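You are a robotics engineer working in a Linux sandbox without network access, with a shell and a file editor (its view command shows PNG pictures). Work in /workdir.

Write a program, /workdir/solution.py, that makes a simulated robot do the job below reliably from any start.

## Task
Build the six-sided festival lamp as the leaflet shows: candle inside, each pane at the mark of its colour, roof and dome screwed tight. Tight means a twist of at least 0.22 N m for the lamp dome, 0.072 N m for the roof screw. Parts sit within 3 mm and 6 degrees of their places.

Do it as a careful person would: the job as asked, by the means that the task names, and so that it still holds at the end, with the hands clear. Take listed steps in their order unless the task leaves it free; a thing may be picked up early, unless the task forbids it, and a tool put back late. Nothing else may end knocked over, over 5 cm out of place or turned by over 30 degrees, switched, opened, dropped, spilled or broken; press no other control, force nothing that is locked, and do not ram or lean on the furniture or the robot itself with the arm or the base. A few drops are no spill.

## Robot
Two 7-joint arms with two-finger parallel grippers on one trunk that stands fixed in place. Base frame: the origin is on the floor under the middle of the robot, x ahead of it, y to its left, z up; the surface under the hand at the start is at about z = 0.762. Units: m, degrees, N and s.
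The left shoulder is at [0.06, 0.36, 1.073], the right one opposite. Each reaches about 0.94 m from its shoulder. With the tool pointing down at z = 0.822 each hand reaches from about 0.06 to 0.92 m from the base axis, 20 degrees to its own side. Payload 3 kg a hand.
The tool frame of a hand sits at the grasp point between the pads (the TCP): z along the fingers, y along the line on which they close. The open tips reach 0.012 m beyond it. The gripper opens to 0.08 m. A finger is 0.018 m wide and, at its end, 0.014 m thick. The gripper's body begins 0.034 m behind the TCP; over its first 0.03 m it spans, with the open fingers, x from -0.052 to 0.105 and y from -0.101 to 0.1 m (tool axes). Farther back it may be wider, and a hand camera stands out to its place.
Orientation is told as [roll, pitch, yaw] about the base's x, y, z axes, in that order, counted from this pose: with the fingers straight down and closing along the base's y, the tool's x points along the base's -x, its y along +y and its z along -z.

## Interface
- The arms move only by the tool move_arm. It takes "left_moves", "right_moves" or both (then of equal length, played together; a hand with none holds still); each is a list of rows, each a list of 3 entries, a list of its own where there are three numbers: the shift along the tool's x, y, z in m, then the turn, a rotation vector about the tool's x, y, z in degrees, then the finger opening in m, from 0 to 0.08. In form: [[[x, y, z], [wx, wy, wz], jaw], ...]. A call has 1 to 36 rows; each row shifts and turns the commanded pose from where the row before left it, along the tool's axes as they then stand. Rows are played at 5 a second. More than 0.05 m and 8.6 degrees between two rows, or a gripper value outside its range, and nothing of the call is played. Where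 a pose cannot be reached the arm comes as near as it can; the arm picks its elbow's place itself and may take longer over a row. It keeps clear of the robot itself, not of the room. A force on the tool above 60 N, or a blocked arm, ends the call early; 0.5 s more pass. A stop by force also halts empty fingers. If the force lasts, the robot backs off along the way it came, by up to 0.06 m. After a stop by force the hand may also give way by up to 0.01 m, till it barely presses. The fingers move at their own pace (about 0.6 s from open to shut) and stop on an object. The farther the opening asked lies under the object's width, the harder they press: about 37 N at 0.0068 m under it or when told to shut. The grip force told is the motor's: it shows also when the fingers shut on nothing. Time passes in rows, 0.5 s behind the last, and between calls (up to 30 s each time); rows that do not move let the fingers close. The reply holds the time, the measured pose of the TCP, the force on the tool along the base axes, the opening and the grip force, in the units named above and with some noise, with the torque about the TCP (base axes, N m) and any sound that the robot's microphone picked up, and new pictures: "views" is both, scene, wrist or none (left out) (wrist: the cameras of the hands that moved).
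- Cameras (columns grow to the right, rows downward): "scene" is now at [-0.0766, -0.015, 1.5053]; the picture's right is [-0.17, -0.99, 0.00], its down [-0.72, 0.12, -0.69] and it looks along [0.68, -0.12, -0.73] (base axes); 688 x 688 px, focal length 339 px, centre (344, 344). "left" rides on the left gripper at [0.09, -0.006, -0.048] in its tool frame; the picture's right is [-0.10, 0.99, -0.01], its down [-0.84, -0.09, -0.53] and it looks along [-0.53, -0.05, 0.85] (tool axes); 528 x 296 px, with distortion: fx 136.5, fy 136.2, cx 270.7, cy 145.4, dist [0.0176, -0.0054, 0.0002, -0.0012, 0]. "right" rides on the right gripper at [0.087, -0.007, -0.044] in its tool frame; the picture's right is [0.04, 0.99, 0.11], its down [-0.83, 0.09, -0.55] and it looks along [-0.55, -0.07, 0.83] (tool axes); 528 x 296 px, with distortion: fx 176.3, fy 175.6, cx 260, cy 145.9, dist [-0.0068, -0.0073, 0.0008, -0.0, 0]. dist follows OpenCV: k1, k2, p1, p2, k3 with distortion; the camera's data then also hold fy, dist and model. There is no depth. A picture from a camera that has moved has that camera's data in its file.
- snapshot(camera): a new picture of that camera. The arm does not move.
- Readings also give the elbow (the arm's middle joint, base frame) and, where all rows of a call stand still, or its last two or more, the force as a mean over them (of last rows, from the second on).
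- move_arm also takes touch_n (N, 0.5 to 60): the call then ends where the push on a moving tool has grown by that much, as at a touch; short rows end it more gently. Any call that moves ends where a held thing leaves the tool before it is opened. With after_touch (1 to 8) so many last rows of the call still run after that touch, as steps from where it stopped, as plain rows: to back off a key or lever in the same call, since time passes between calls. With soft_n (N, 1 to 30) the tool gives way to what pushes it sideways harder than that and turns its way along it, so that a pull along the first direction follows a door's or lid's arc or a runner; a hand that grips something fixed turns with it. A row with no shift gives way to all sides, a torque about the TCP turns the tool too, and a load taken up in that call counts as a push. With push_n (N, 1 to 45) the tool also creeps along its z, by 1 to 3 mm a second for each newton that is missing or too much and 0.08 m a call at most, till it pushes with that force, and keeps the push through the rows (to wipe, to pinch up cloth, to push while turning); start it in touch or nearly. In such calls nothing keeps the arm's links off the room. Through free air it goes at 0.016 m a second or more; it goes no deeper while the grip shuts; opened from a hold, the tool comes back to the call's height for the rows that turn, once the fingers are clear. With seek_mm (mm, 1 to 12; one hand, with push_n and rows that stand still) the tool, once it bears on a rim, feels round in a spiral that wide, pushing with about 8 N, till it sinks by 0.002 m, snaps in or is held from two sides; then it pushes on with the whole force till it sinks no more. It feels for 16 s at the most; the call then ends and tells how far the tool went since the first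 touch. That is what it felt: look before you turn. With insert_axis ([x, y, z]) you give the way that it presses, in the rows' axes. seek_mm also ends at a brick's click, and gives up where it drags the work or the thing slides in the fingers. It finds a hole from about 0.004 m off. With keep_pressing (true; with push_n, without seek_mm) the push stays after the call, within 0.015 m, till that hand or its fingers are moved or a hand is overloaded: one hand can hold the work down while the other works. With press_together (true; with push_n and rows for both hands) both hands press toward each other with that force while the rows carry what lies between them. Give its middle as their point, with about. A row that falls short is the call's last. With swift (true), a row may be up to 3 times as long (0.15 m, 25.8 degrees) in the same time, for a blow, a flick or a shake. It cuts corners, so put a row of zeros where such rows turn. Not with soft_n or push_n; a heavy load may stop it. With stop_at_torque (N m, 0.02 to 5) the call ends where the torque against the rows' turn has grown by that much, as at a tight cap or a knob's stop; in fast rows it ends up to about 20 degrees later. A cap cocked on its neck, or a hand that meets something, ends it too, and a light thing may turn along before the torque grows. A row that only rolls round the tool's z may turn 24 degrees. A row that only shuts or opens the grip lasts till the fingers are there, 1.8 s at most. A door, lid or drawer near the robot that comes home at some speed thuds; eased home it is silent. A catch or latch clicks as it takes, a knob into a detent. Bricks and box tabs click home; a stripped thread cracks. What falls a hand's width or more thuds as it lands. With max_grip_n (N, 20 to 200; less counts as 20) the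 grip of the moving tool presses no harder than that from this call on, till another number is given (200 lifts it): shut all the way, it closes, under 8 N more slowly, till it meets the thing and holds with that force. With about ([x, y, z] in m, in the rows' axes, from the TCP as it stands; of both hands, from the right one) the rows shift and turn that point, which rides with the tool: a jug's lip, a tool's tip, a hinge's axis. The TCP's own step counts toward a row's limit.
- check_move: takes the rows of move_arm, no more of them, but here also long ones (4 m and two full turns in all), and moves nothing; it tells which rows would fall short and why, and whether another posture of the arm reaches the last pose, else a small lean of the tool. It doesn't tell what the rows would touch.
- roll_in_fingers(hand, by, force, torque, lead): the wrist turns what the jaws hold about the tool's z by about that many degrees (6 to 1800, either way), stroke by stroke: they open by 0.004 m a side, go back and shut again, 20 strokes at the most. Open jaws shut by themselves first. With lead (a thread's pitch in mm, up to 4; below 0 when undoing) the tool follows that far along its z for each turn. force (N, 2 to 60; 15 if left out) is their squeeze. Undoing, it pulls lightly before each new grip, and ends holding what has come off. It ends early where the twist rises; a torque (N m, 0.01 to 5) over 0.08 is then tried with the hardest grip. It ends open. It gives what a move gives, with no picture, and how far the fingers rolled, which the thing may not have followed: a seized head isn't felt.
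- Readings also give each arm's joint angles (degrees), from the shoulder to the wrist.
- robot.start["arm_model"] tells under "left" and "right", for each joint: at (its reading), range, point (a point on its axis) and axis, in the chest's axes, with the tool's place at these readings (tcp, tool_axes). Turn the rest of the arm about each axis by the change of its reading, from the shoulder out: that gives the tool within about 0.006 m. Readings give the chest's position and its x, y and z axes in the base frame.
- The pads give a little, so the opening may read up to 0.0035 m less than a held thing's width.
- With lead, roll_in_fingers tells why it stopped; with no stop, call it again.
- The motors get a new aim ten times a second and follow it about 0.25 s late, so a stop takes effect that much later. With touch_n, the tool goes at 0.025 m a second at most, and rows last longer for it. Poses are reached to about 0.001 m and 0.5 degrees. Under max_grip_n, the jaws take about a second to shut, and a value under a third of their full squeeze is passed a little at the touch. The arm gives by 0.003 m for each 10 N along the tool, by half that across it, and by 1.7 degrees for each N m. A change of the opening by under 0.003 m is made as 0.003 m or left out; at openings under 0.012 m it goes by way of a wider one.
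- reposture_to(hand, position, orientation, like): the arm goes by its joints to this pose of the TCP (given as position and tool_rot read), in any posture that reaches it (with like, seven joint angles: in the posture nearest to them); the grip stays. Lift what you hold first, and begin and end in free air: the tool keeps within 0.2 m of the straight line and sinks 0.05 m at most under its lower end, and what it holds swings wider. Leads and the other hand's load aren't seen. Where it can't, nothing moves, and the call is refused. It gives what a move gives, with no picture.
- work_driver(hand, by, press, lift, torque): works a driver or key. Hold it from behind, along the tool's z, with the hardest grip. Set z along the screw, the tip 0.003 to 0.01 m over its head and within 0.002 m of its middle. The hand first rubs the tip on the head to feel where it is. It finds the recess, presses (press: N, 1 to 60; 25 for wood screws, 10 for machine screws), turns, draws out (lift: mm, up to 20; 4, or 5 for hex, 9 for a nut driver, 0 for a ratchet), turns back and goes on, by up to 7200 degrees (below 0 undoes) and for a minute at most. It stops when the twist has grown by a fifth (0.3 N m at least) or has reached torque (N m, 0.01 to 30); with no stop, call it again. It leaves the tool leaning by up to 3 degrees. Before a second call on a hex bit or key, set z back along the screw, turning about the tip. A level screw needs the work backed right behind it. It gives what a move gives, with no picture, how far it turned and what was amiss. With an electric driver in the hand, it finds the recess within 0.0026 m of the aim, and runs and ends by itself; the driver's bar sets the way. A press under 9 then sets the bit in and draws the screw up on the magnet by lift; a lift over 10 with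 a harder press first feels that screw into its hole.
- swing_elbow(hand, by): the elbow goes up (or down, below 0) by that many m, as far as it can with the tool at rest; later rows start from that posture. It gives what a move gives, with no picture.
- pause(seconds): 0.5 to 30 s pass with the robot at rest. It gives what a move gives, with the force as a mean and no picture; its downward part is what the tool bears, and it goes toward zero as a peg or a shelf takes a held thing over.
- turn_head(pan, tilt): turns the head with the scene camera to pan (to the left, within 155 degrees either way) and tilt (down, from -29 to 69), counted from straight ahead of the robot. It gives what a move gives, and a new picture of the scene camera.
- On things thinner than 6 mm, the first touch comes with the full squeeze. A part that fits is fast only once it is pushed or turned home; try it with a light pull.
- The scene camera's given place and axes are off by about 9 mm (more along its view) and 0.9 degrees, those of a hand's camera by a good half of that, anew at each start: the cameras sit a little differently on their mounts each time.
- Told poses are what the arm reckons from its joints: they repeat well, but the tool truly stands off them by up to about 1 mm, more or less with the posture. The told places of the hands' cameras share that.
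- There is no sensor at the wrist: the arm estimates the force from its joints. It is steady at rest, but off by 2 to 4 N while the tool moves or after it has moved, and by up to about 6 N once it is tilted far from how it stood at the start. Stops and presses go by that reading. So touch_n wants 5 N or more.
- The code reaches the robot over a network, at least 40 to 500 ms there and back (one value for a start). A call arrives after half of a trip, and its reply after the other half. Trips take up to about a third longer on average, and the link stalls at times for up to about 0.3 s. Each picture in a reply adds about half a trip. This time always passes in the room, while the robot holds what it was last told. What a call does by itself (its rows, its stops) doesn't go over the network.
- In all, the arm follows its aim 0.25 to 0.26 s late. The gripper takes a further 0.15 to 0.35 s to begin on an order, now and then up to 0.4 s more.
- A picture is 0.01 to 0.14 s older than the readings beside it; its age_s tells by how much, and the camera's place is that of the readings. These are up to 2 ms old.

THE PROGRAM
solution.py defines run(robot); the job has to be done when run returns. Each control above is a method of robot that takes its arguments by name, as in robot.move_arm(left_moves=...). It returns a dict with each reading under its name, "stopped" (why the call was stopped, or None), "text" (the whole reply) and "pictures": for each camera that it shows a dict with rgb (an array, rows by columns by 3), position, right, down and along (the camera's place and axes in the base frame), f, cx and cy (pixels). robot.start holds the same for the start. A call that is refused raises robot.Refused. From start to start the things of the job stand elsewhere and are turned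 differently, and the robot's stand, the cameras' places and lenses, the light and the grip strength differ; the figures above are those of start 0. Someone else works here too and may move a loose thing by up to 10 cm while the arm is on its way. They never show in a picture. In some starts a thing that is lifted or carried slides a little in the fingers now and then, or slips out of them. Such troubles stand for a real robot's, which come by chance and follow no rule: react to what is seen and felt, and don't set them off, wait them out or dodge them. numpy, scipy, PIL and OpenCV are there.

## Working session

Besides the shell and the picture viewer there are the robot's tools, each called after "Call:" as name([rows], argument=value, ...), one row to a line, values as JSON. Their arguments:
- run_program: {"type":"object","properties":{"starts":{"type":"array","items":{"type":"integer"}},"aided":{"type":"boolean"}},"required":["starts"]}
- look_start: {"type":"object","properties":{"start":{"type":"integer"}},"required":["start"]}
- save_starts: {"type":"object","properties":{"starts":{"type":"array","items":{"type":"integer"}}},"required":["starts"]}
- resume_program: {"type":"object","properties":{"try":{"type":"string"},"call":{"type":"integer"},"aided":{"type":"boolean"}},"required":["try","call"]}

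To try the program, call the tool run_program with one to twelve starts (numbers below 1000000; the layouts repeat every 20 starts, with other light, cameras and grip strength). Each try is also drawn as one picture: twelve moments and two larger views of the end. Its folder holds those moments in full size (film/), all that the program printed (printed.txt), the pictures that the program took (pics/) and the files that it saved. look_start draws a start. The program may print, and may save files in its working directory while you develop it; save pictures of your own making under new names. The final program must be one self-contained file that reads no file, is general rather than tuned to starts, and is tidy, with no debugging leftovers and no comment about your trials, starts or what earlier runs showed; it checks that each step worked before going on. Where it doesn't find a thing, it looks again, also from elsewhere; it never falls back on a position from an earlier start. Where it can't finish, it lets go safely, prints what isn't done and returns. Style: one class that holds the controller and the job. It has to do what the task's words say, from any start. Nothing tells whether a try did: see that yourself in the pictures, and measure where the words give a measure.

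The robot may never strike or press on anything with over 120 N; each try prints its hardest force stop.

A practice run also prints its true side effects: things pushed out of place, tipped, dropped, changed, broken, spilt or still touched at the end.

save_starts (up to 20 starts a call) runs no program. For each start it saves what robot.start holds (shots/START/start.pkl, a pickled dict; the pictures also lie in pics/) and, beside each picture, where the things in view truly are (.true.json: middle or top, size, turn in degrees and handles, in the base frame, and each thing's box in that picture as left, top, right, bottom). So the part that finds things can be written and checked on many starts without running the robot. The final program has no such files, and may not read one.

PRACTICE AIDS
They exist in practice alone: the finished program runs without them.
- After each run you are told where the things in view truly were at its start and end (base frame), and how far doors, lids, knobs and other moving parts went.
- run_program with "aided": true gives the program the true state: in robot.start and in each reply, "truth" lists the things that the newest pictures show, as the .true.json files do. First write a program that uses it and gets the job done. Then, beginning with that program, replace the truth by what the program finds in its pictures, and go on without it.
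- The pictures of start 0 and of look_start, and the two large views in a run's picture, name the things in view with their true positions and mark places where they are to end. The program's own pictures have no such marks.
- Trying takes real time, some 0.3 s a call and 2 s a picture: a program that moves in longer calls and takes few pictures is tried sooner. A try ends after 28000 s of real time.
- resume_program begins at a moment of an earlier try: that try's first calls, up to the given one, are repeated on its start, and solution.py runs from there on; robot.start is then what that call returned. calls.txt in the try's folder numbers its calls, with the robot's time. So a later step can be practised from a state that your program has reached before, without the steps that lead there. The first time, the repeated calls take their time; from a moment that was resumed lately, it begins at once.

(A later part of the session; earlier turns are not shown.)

View /workdir/runs/078_start314/film.png

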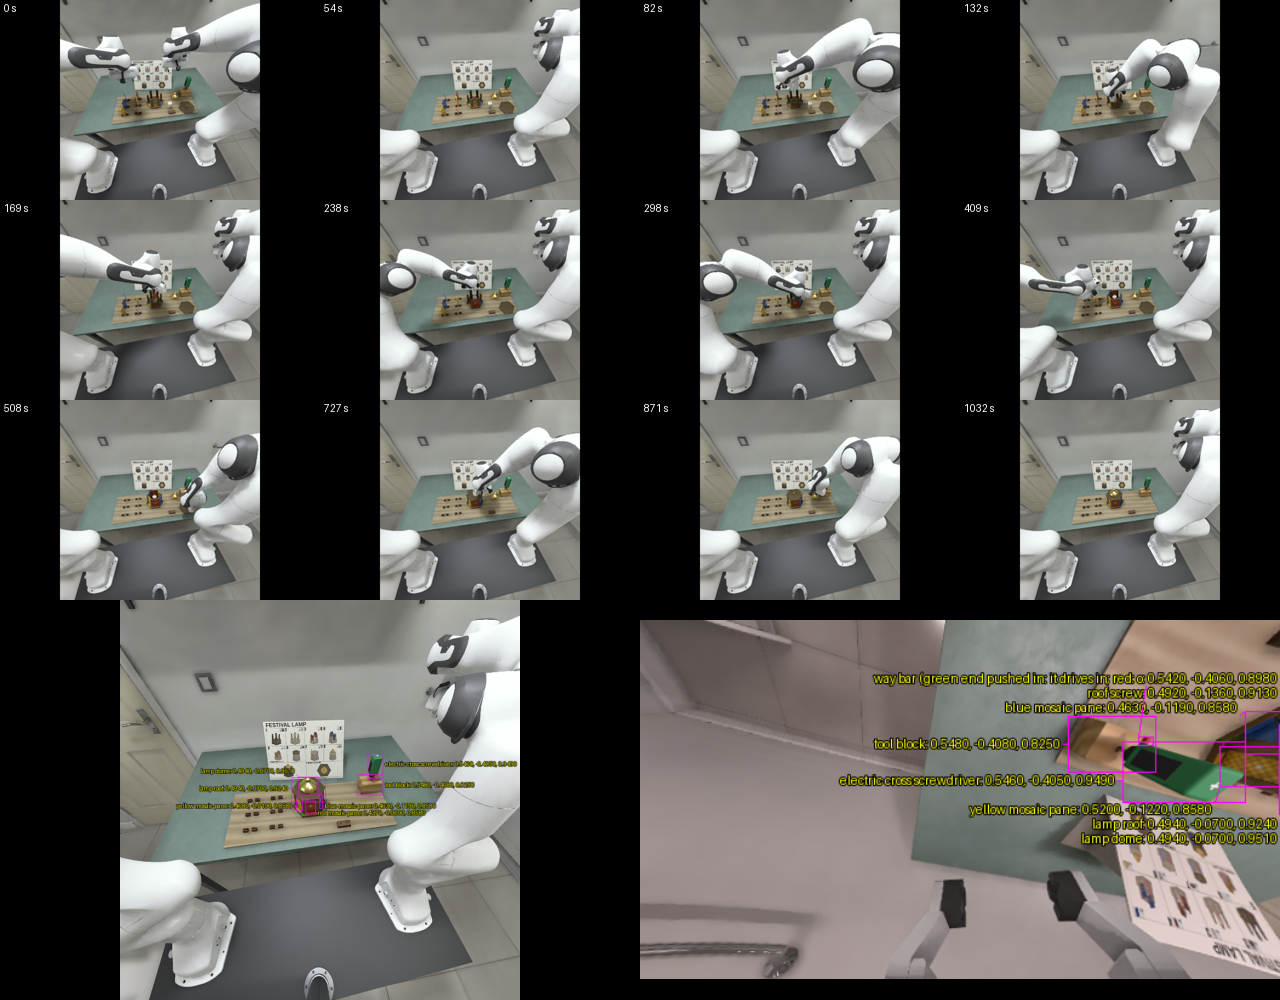

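View /workdir/runs/078_start311/film.png

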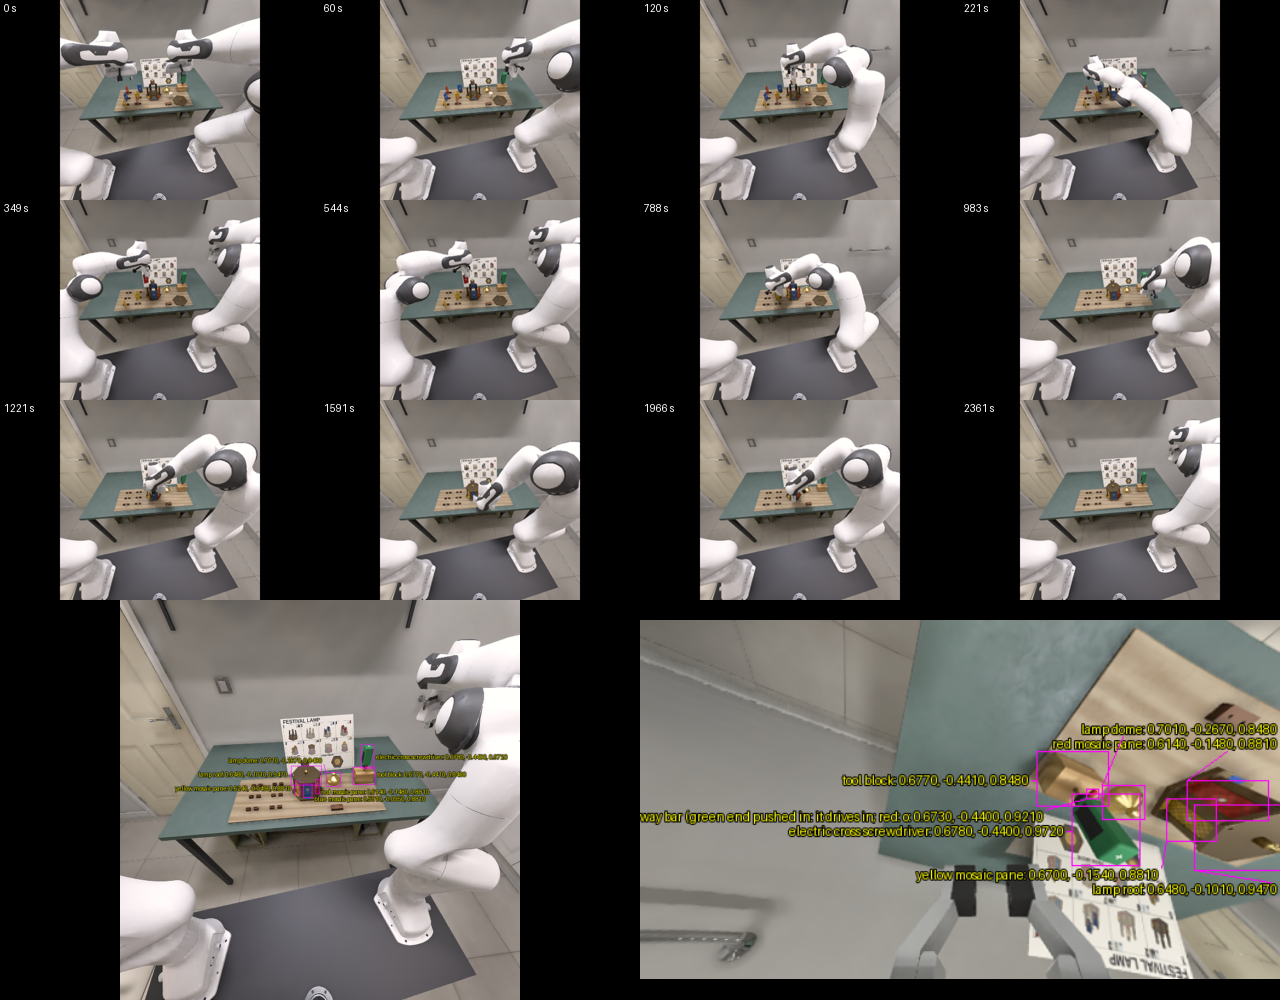

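```bash
cd /workdir
ls runs/078_start311/pics | wc -l; ls runs/078_start311/pics | grep png | tr '\n' ' ' | cut -c1-3500; echo; wc -l runs/078_start311/calls.txt; sed -n 1,5p runs/078_start311/calls.txt | cut -c1-200; cat dev/mont.py
```

```text
616
000_left.png 000_right.png 000_scene.png 004_left.png 007_left.png 009_left.png 012_left.png 015_left.png 017_left.png 020_left.png 027_right.png 029_right.png 032_right.png 035_right.png 037_right.png 040_right.png 043_right.png 048_right.png 050_right.png 059_right.png 062_right.png 075_right.png 083_left.png 085_left.png 095_left.png 098_left.png 114_left.png 119_right.png 121_right.png 130_right.png 132_right.png 147_right.png 150_right.png 152_right.png 163_right.png 165_right.png 181_right.png 188_left.png 190_left.png 198_left.png 201_left.png 215_left.png 217_left.png 238_left.png 240_left.png 249_left.png 251_left.png 268_left.png 270_left.png 292_left.png 294_left.png 303_left.png 305_left.png 322_left.png 324_left.png 344_left.png 346_left.png 349_left.png 351_left.png 360_left.png 362_left.png 376_left.png 378_left.png 395_left.png 398_left.png 400_left.png 410_left.png 412_left.png 426_left.png 430_right.png 432_right.png 440_right.png 442_right.png 455_right.png 458_right.png 460_right.png 462_right.png 465_right.png 467_right.png 477_right.png 479_right.png 486_right.png 488_right.png 490_right.png 492_right.png 494_right.png 496_right.png 498_right.png 501_right.png 503_right.png 505_right.png 507_right.png 509_right.png 511_right.png 513_right.png 515_right.png 517_right.png 520_right.png 522_right.png 524_right.png 526_right.png 528_right.png 530_right.png 532_right.png 534_right.png 536_right.png 539_right.png 541_right.png 543_right.png 545_right.png 547_right.png 549_right.png 554_right.png 556_right.png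 559_right.png 561_right.png 563_right.png 565_right.png 567_right.png 569_right.png 571_right.png 573_right.png 575_right.png 577_right.png 580_right.png 582_right.png 584_right.png 586_right.png 588_right.png 590_right.png 592_right.png 594_right.png 596_right.png 598_right.png 600_right.png 603_right.png 605_right.png 607_right.png 609_right.png 611_right.png 613_right.png 615_right.png 618_right.png 620_right.png 628_right.png 630_right.png 644_right.png 646_right.png 648_right.png 651_right.png 653_right.png 655_right.png 657_right.png 659_right.png 661_right.png 663_right.png 665_right.png 667_right.png 669_right.png 671_right.png 673_right.png 676_right.png 678_right.png 680_right.png 682_right.png 684_right.png 686_right.png 688_right.png 690_right.png 692_right.png 694_right.png 696_right.png 698_right.png 700_right.png 703_right.png 705_right.png 707_right.png 709_right.png 711_right.png 713_right.png 715_right.png 717_right.png 719_right.png 721_right.png 723_right.png 725_right.png 727_right.png 729_right.png 732_right.png 734_right.png 736_right.png 738_right.png 740_right.png 742_right.png 744_right.png 746_right.png 748_right.png 750_right.png 752_right.png 754_right.png 757_right.png 759_right.png 761_right.png 763_right.png 765_right.png 767_right.png 769_right.png 771_right.png 773_right.png 775_right.png 777_right.png 779_right.png 781_right.png 783_right.png 785_right.png 788_right.png 790_right.png 792_right.png 794_right.png 796_right.png 798_right.png 800_right.png 802_right.png 804_right.png 806_right.png 808_right.png 810_right.png 812_right.png 814_right.png 816_right.png 819_right.png 821_right.png 823_right.png 825_right.png 827_right.png 829_right.png 831_right.png 833_right.png 835_right.png 838_right.png 840_right.png 842_right.png 844_right.png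 846_right.png 848_right.png 850_right.png 852_right.png 855_right.png 857_right.png 859_right.png 861_right.png 864_right.png 866_right.png 868

913 runs/078_start311/calls.txt
1 5.5 s move_arm
2 7.2 s move_arm
3 8.2 s move_arm
4 11.5 s move_arm
5 12.5 s move_arm
import sys
from PIL import Image
# mont.py out scale cols files...
out,sc,cols,*fs=sys.argv[1:]; sc=float(sc); cols=int(cols)
ims=[]
for f in fs:
    if ':' in f:
        f,b=f.split(':'); im=Image.open(f).crop(tuple(map(int,b.split(','))))
    else: im=Image.open(f)
    ims.append(im.resize((int(im.width*sc),int(im.height*sc)),Image.LANCZOS))
w=max(i.width for i in ims);h=max(i.height for i in ims)
W=Image.new('RGB',(w*cols,h*((len(ims)+cols-1)//cols)))
for k,i in enumerate(ims): W.paste(i,(k%cols*w,k//cols*h))
W.save(out)
```

```bash
cd /workdir && cat src/80_job.py
```

```text
    # ------------------------------------------------------------ the job

    def fit_candle(self):
        self.pick("right", self.candle)
        seat = self.aim(self.candle, self.frame, [pose(z=BASE_TOP, yaw=yaw) for yaw in range(0, 360, 30)], 122)
        goal = self.frame.pose @ seat
        self.bring(self.candle, pose(z=115) @ goal)
        self.lower(self.candle, goal, 14, 1.3)
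        self.let_go(self.candle, seat)
        self.confirm("right", self.candle)

    def plan_pane(self):
        """The next side, the pane of its colour for it and the hand, so that no arm has to stretch.

        The sides go in the leaflet's order, but a fallen pane waits while there is no room to take it.
        """
        def strain(pane, side, hand):
            ends = pose(z=130) @ self.where(pane), self.board @ SIDES[side] @ pose(SLOT_RADIUS, z=235)
            return (max(EASY_STRETCH, *(self.stretch(hand, pose(*end[:3, 3]) @ DOWN) for end in ends))
                    - EASY_STRETCH + 2 - SIDE[hand]) ** 3

        def ease(pane):
            return self.merits("left", pane.pose @ self.level_holds(pane), [pane]).max()

        panes = [pane for pane in self.panes if pane.seat is None]
        for pane in panes:
            self.locate("left", pane)
        free = [pane for pane in panes if not self.cramped("left", pane)]
        panes = [pane for pane in panes if pane.hand] or free or [max(panes, key=ease)]
        tone = next(pane.tone for side in self.empty for pane in panes if pane.tone == self.marks[side])
        sides = [side for side in self.empty if self.marks[side] == tone]
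        pane = min(permutations(pane for pane in panes if pane.tone == tone),
                   key=lambda order: sum(min(strain(*pair, hand) for hand in SIDE) for pair in zip(order, sides)))[0]
        return sides[0], pane, min(SIDE, key=lambda hand: strain(pane, sides[0], hand))

    def fit_pane(self):
        side, pane, hand = self.plan_pane()
        self.pick(hand, pane)
        hand = pane.hand
        seats = [SIDES[side] @ pose(SLOT_RADIUS, 0, BASE_TOP, yaw) for yaw in (90, 270)]
        seat = self.aim(pane, self.frame, seats, 120)
        catches, nudge = next(pane.nudges)
        try:
            self.thread(pane, seat @ pose(*nudge))
        except RuntimeError:
            self.lift(hand, self.frame.pose[2, 3] + 245 - self.tool(hand)[2, 3], stride=8)
            # A pane that catches again may have shifted in the fingers, so it is stood aside and taken afresh.
            if pane.hand and catches % 2:
                self.set_down(pane, self.board @ pose(-125, z=pane.height) @ DOWN)
                self.pick(hand, pane)
            raise
        self.let_go(pane, seat)
        self.confirm(hand, pane)
        self.empty.remove(side)

    def thread(self, pane, seat):
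        """Slides a pane down its grooves: tilted, a corner first against a post without insert, then upright."""
        hand, mouth = pane.hand, self.frame.pose @ seat @ pose(z=POST_TOP - BASE_TOP)
        way = min((way for way in (1, -1) if abs(carry(seat, (25 * way, 0, 0))[1]) < 50),
                  key=lambda way: self.stretch(hand, mouth @ pose(30 * way) @ inv(pane.pose)))
        corner = np.array([25.5 * way, 0, 0])

        def leaning(offset, depth, tilt):
            return mouth @ pose(offset * way, 0, -depth) @ turn((0, tilt * way, 0), corner) @ inv(pane.pose)

        def reached(depth):
            x, _, z = carry(inv(mouth) @ self.where(pane), corner) - corner
            if -z < depth:
                raise RuntimeError(f"the {pane.name} catches {-z:.0f} mm down its grooves")
            return x * way

        self.settle(hand, leaning(-5.5, -5, 7), carry(pane.pose, corner))
        self.move(hand, leaning(-5.5, 3, 7), stride=3, touch_n=6)
        reached(1.3)
        self.move(hand, leaning(1.5, 3, 7), stride=1, touch_n=6)
        self.lift(hand, -5.5, stride=1, touch_n=8)
        offset = reached(6)
        self.move(hand, *[leaning(offset, 8.5, tilt) for tilt in (5, 3, 1, 0)], touch_n=8)
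        for push in (0.5, 1.2, 1.9, 2.6):
            if not self.move(hand, *[leaning(offset + push, depth, 0) for depth in (9.5, 20)], stride=2, touch_n=8):
                break
        offset = reached(18) - 0.3
        self.move(hand, leaning(offset, 98, 0), stride=5, touch_n=10)
        reached(95)
        self.move(hand, leaning(offset, 111, 0), stride=2, touch_n=8)
        reached(POST_TOP - BASE_TOP - 2.5)

    def inspect(self):
        """Looks at all that is in the frame, before the roof hides it."""
        views = self.look_at_lamp("right")
        for part in self.built():
            if not self.seated(part, views):
                raise RuntimeError(f"the {part.name} isn't in its seat")

    def fit_roof(self):
        self.pick("right", self.roof)
        seat = self.aim(self.roof, self.frame, [pose(z=ROOF_SEAT, yaw=yaw) for yaw in (0, 180)], 30)
        self.lower(self.roof, self.frame.pose @ seat, 11, 1.0)
        self.let_go(self.roof, seat)
        self.confirm("right", self.roof)

    def stand_screw(self, hand, screw):
        """Stands a screw in a free hole of the roof, unless it is there already, and returns that seat.

        One that lay on its side goes in from the front right.
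        """
        free = [post @ pose(z=POST_TOP - 1) for post in SCREW_POSTS
                if all(apart(post, part.seat) > 1 for part in self.built())]
        for seat in free:
            if norm(carry(self.frame.pose @ seat - screw.pose, (0, 0, SCREW.top))) < 3:
                return seat
        if self.cramped(hand, screw):
            self.lay_free(hand, screw)
        self.pick(hand, screw)
        seat, yaws = (free[-1], (140, 150, 165, 180)) if self.lies(screw) else (free[0], range(0, 360, 30))
        hole = self.aim(screw, self.roof, [inv(self.roof.seat) @ seat @ pose(yaw=yaw) for yaw in yaws], 22)
        self.lower(screw, self.roof.pose @ hole, 9, 1.0)
        self.let_go(screw)
        return seat

    def start_screw(self, screw):
        """Gives a screw its first turn with the fingers, and tries it with a light pull."""
        hand = "right"
        for each in self.screws:
            self.locate(hand, each)
        seat = self.stand_screw(hand, screw)
        goal = self.frame.pose @ seat
        grasp = pose(*carry(goal, (0, 0, 21)), 45) @ DOWN
        self.openings[hand] = screw.opening
        self.travel(hand, pose(z=24) @ grasp)
        self.settle(hand, grasp)
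        self.call("roll_in_fingers", hand=hand, by=360, force=15, lead=0.8)
        self.grip(hand, 0, max_grip_n=screw.force)
        screw.pose, screw.hand = inv(grasp) @ goal, hand
        if not self.lift(hand, 3, stride=0.5, touch_n=4):
            self.lift(hand, 20, stride=5)
            raise RuntimeError("the screw's thread didn't take")
        self.let_go(screw, seat)

    def drive_screw(self, screw):
        hand = "right"
        self.pick(hand, self.driver)
        head = inv(self.roof.seat) @ screw.seat @ pose(z=13)
        seat = self.aim(self.driver, self.roof, [head @ pose(yaw=yaw) for yaw in range(0, 360, 30)], 16)
        self.bring(self.driver, self.roof.pose @ seat @ pose(z=5))
        stopped = self.call("work_driver", hand=hand, by=7200, press=24, lift=4)
        tip = (inv(self.frame.pose) @ self.where(self.driver))[2, 3]
        self.lift(hand, 25, stride=4)
        if "twist" not in stopped or tip > 129.2:
            raise RuntimeError("the screw isn't tight yet")

    def return_driver(self):
        if not self.driver.hand:
            self.pick("right", self.driver)
        seat = self.aim(self.driver, self.block, [pose(z=6, yaw=heading(inv(self.block.pose) @ self.driver.spot))], 80)
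        goal = self.block.pose @ seat
        self.lower(self.driver, goal, 70, 2.0, 4)
        self.let_go(self.driver)

    def fit_dome(self):
        self.pick("right", self.dome)
        seat = self.aim(self.dome, self.roof, [pose(z=14, yaw=yaw) for yaw in range(0, 360, 30)], 38)
        self.lower(self.dome, self.roof.pose @ seat, 26, 1.2)

    def twist_dome(self):
        """Twists the dome on degree by degree, pressing so that the lamp stays put. Returns the twist that it bore."""
        def torque():
            return self.reply["right_ft_torque"][2]

        self.rest("right", 3)
        free = torque()
        self.grip("right", 0, max_grip_n=200)
        self.rest("right", 8, push_n=25)
        for _ in range(30):
            self.call("move_arm", right_moves=[[[0, 0, 0], [0, 0, step], 0] for step in (1, 0, 0, 0, 0, 0)], push_n=25)
            if torque() - free > 0.45:
                break
        borne = torque()
        self.grip("right", self.dome.opening)
        return borne - torque()

    def tighten_dome(self):
        """Rolls the dome down its thread, then twists it tight."""
        hand, dome = "right", self.dome
        self.openings[hand] = dome.opening
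        if not dome.hand:
            self.travel(hand, pose(*carry(dome.pose, (0, 0, dome.height + 40)), 45) @ DOWN)
            self.lift(hand, -40, stride=3, touch_n=6)
        dome.pose, dome.hand = self.roof.pose @ pose(z=10), None
        stops = (self.call("roll_in_fingers", hand=hand, by=1080, force=20, lead=1.25, torque=0.15) for _ in range(4))
        tight = "twist" in next(filter(None, stops), "") and any(self.twist_dome() > 0.36 for _ in range(3))
        self.grip(hand, dome.opening)
        self.lift(hand, 50, stride=15)
        if not tight:
            raise RuntimeError("the dome isn't tight yet")

    def check_dome(self):
        """Looks whether the dome has come all the way down on the roof."""
        self.locate("right", self.roof)
        views = self.look_around("right", self.dome.pose[:3, 3], 200)
        self.track(self.roof, views)
        score, place = max((self.rate(self.dome, views, self.roof.pose @ pose(z=11, yaw=yaw), (1, 1, 2, 1, 1, 8))
                            for yaw in (0, 10, 20)), key=itemgetter(0))
        if score < 0.3 or (inv(self.roof.pose) @ place)[2, 3] > 12.5 or lean(place) > 4:
            raise RuntimeError("the dome doesn't sit on the roof")

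    def withdraw(self, hand):
        """Puts back what a hand still holds, and takes it clear."""
        for part in self.held(hand):
            self.set_down(part, part.source)
        if self.board is not None:
            self.park(hand)

    def steps(self):
        return [("finding the parts", self.survey), ("the candle", self.fit_candle),
                *[(f"pane {number + 1}", self.fit_pane) for number in range(6)],
                ("checking the frame", self.inspect), ("the roof", self.fit_roof),
                *[(f"{verb} screw {number}", step, screw)
                  for verb, step in (("starting", self.start_screw), ("tightening", self.drive_screw))
                  for number, screw in enumerate(self.screws, 1)],
                ("putting the screwdriver back", self.return_driver),
                ("the dome", self.fit_dome), ("tightening the dome", self.tighten_dome),
                ("checking the dome", self.check_dome)]

    def attempt(self, name, step, *arguments):
        for _ in range(10):
            try:
                step(*arguments)
                return True
            except (RuntimeError, self.robot.Refused) as trouble:
                print(f"Trouble with {name}: {trouble}")
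        return False

    def build(self):
        steps = self.steps()
        while steps and self.attempt(*steps[0]):
            steps.pop(0)
        for hand in ("right", "left"):
            self.attempt(f"clearing the {hand} hand", self.withdraw, hand)
        print("Not done: " + ", ".join(step[0] for step in steps) if steps else "The lamp is built.")


def run(robot):
    LampBuilder(robot).build()
```

```bash
cd /workdir && P=runs/078_start311/pics; python dev/mont.py tmp/m311.png 1.4 2 $P/490_right.png $P/492_right.png $P/618_right.png $P/620_right.png $P/644_right.png $P/646_right.png
```

```text
(no output)
```

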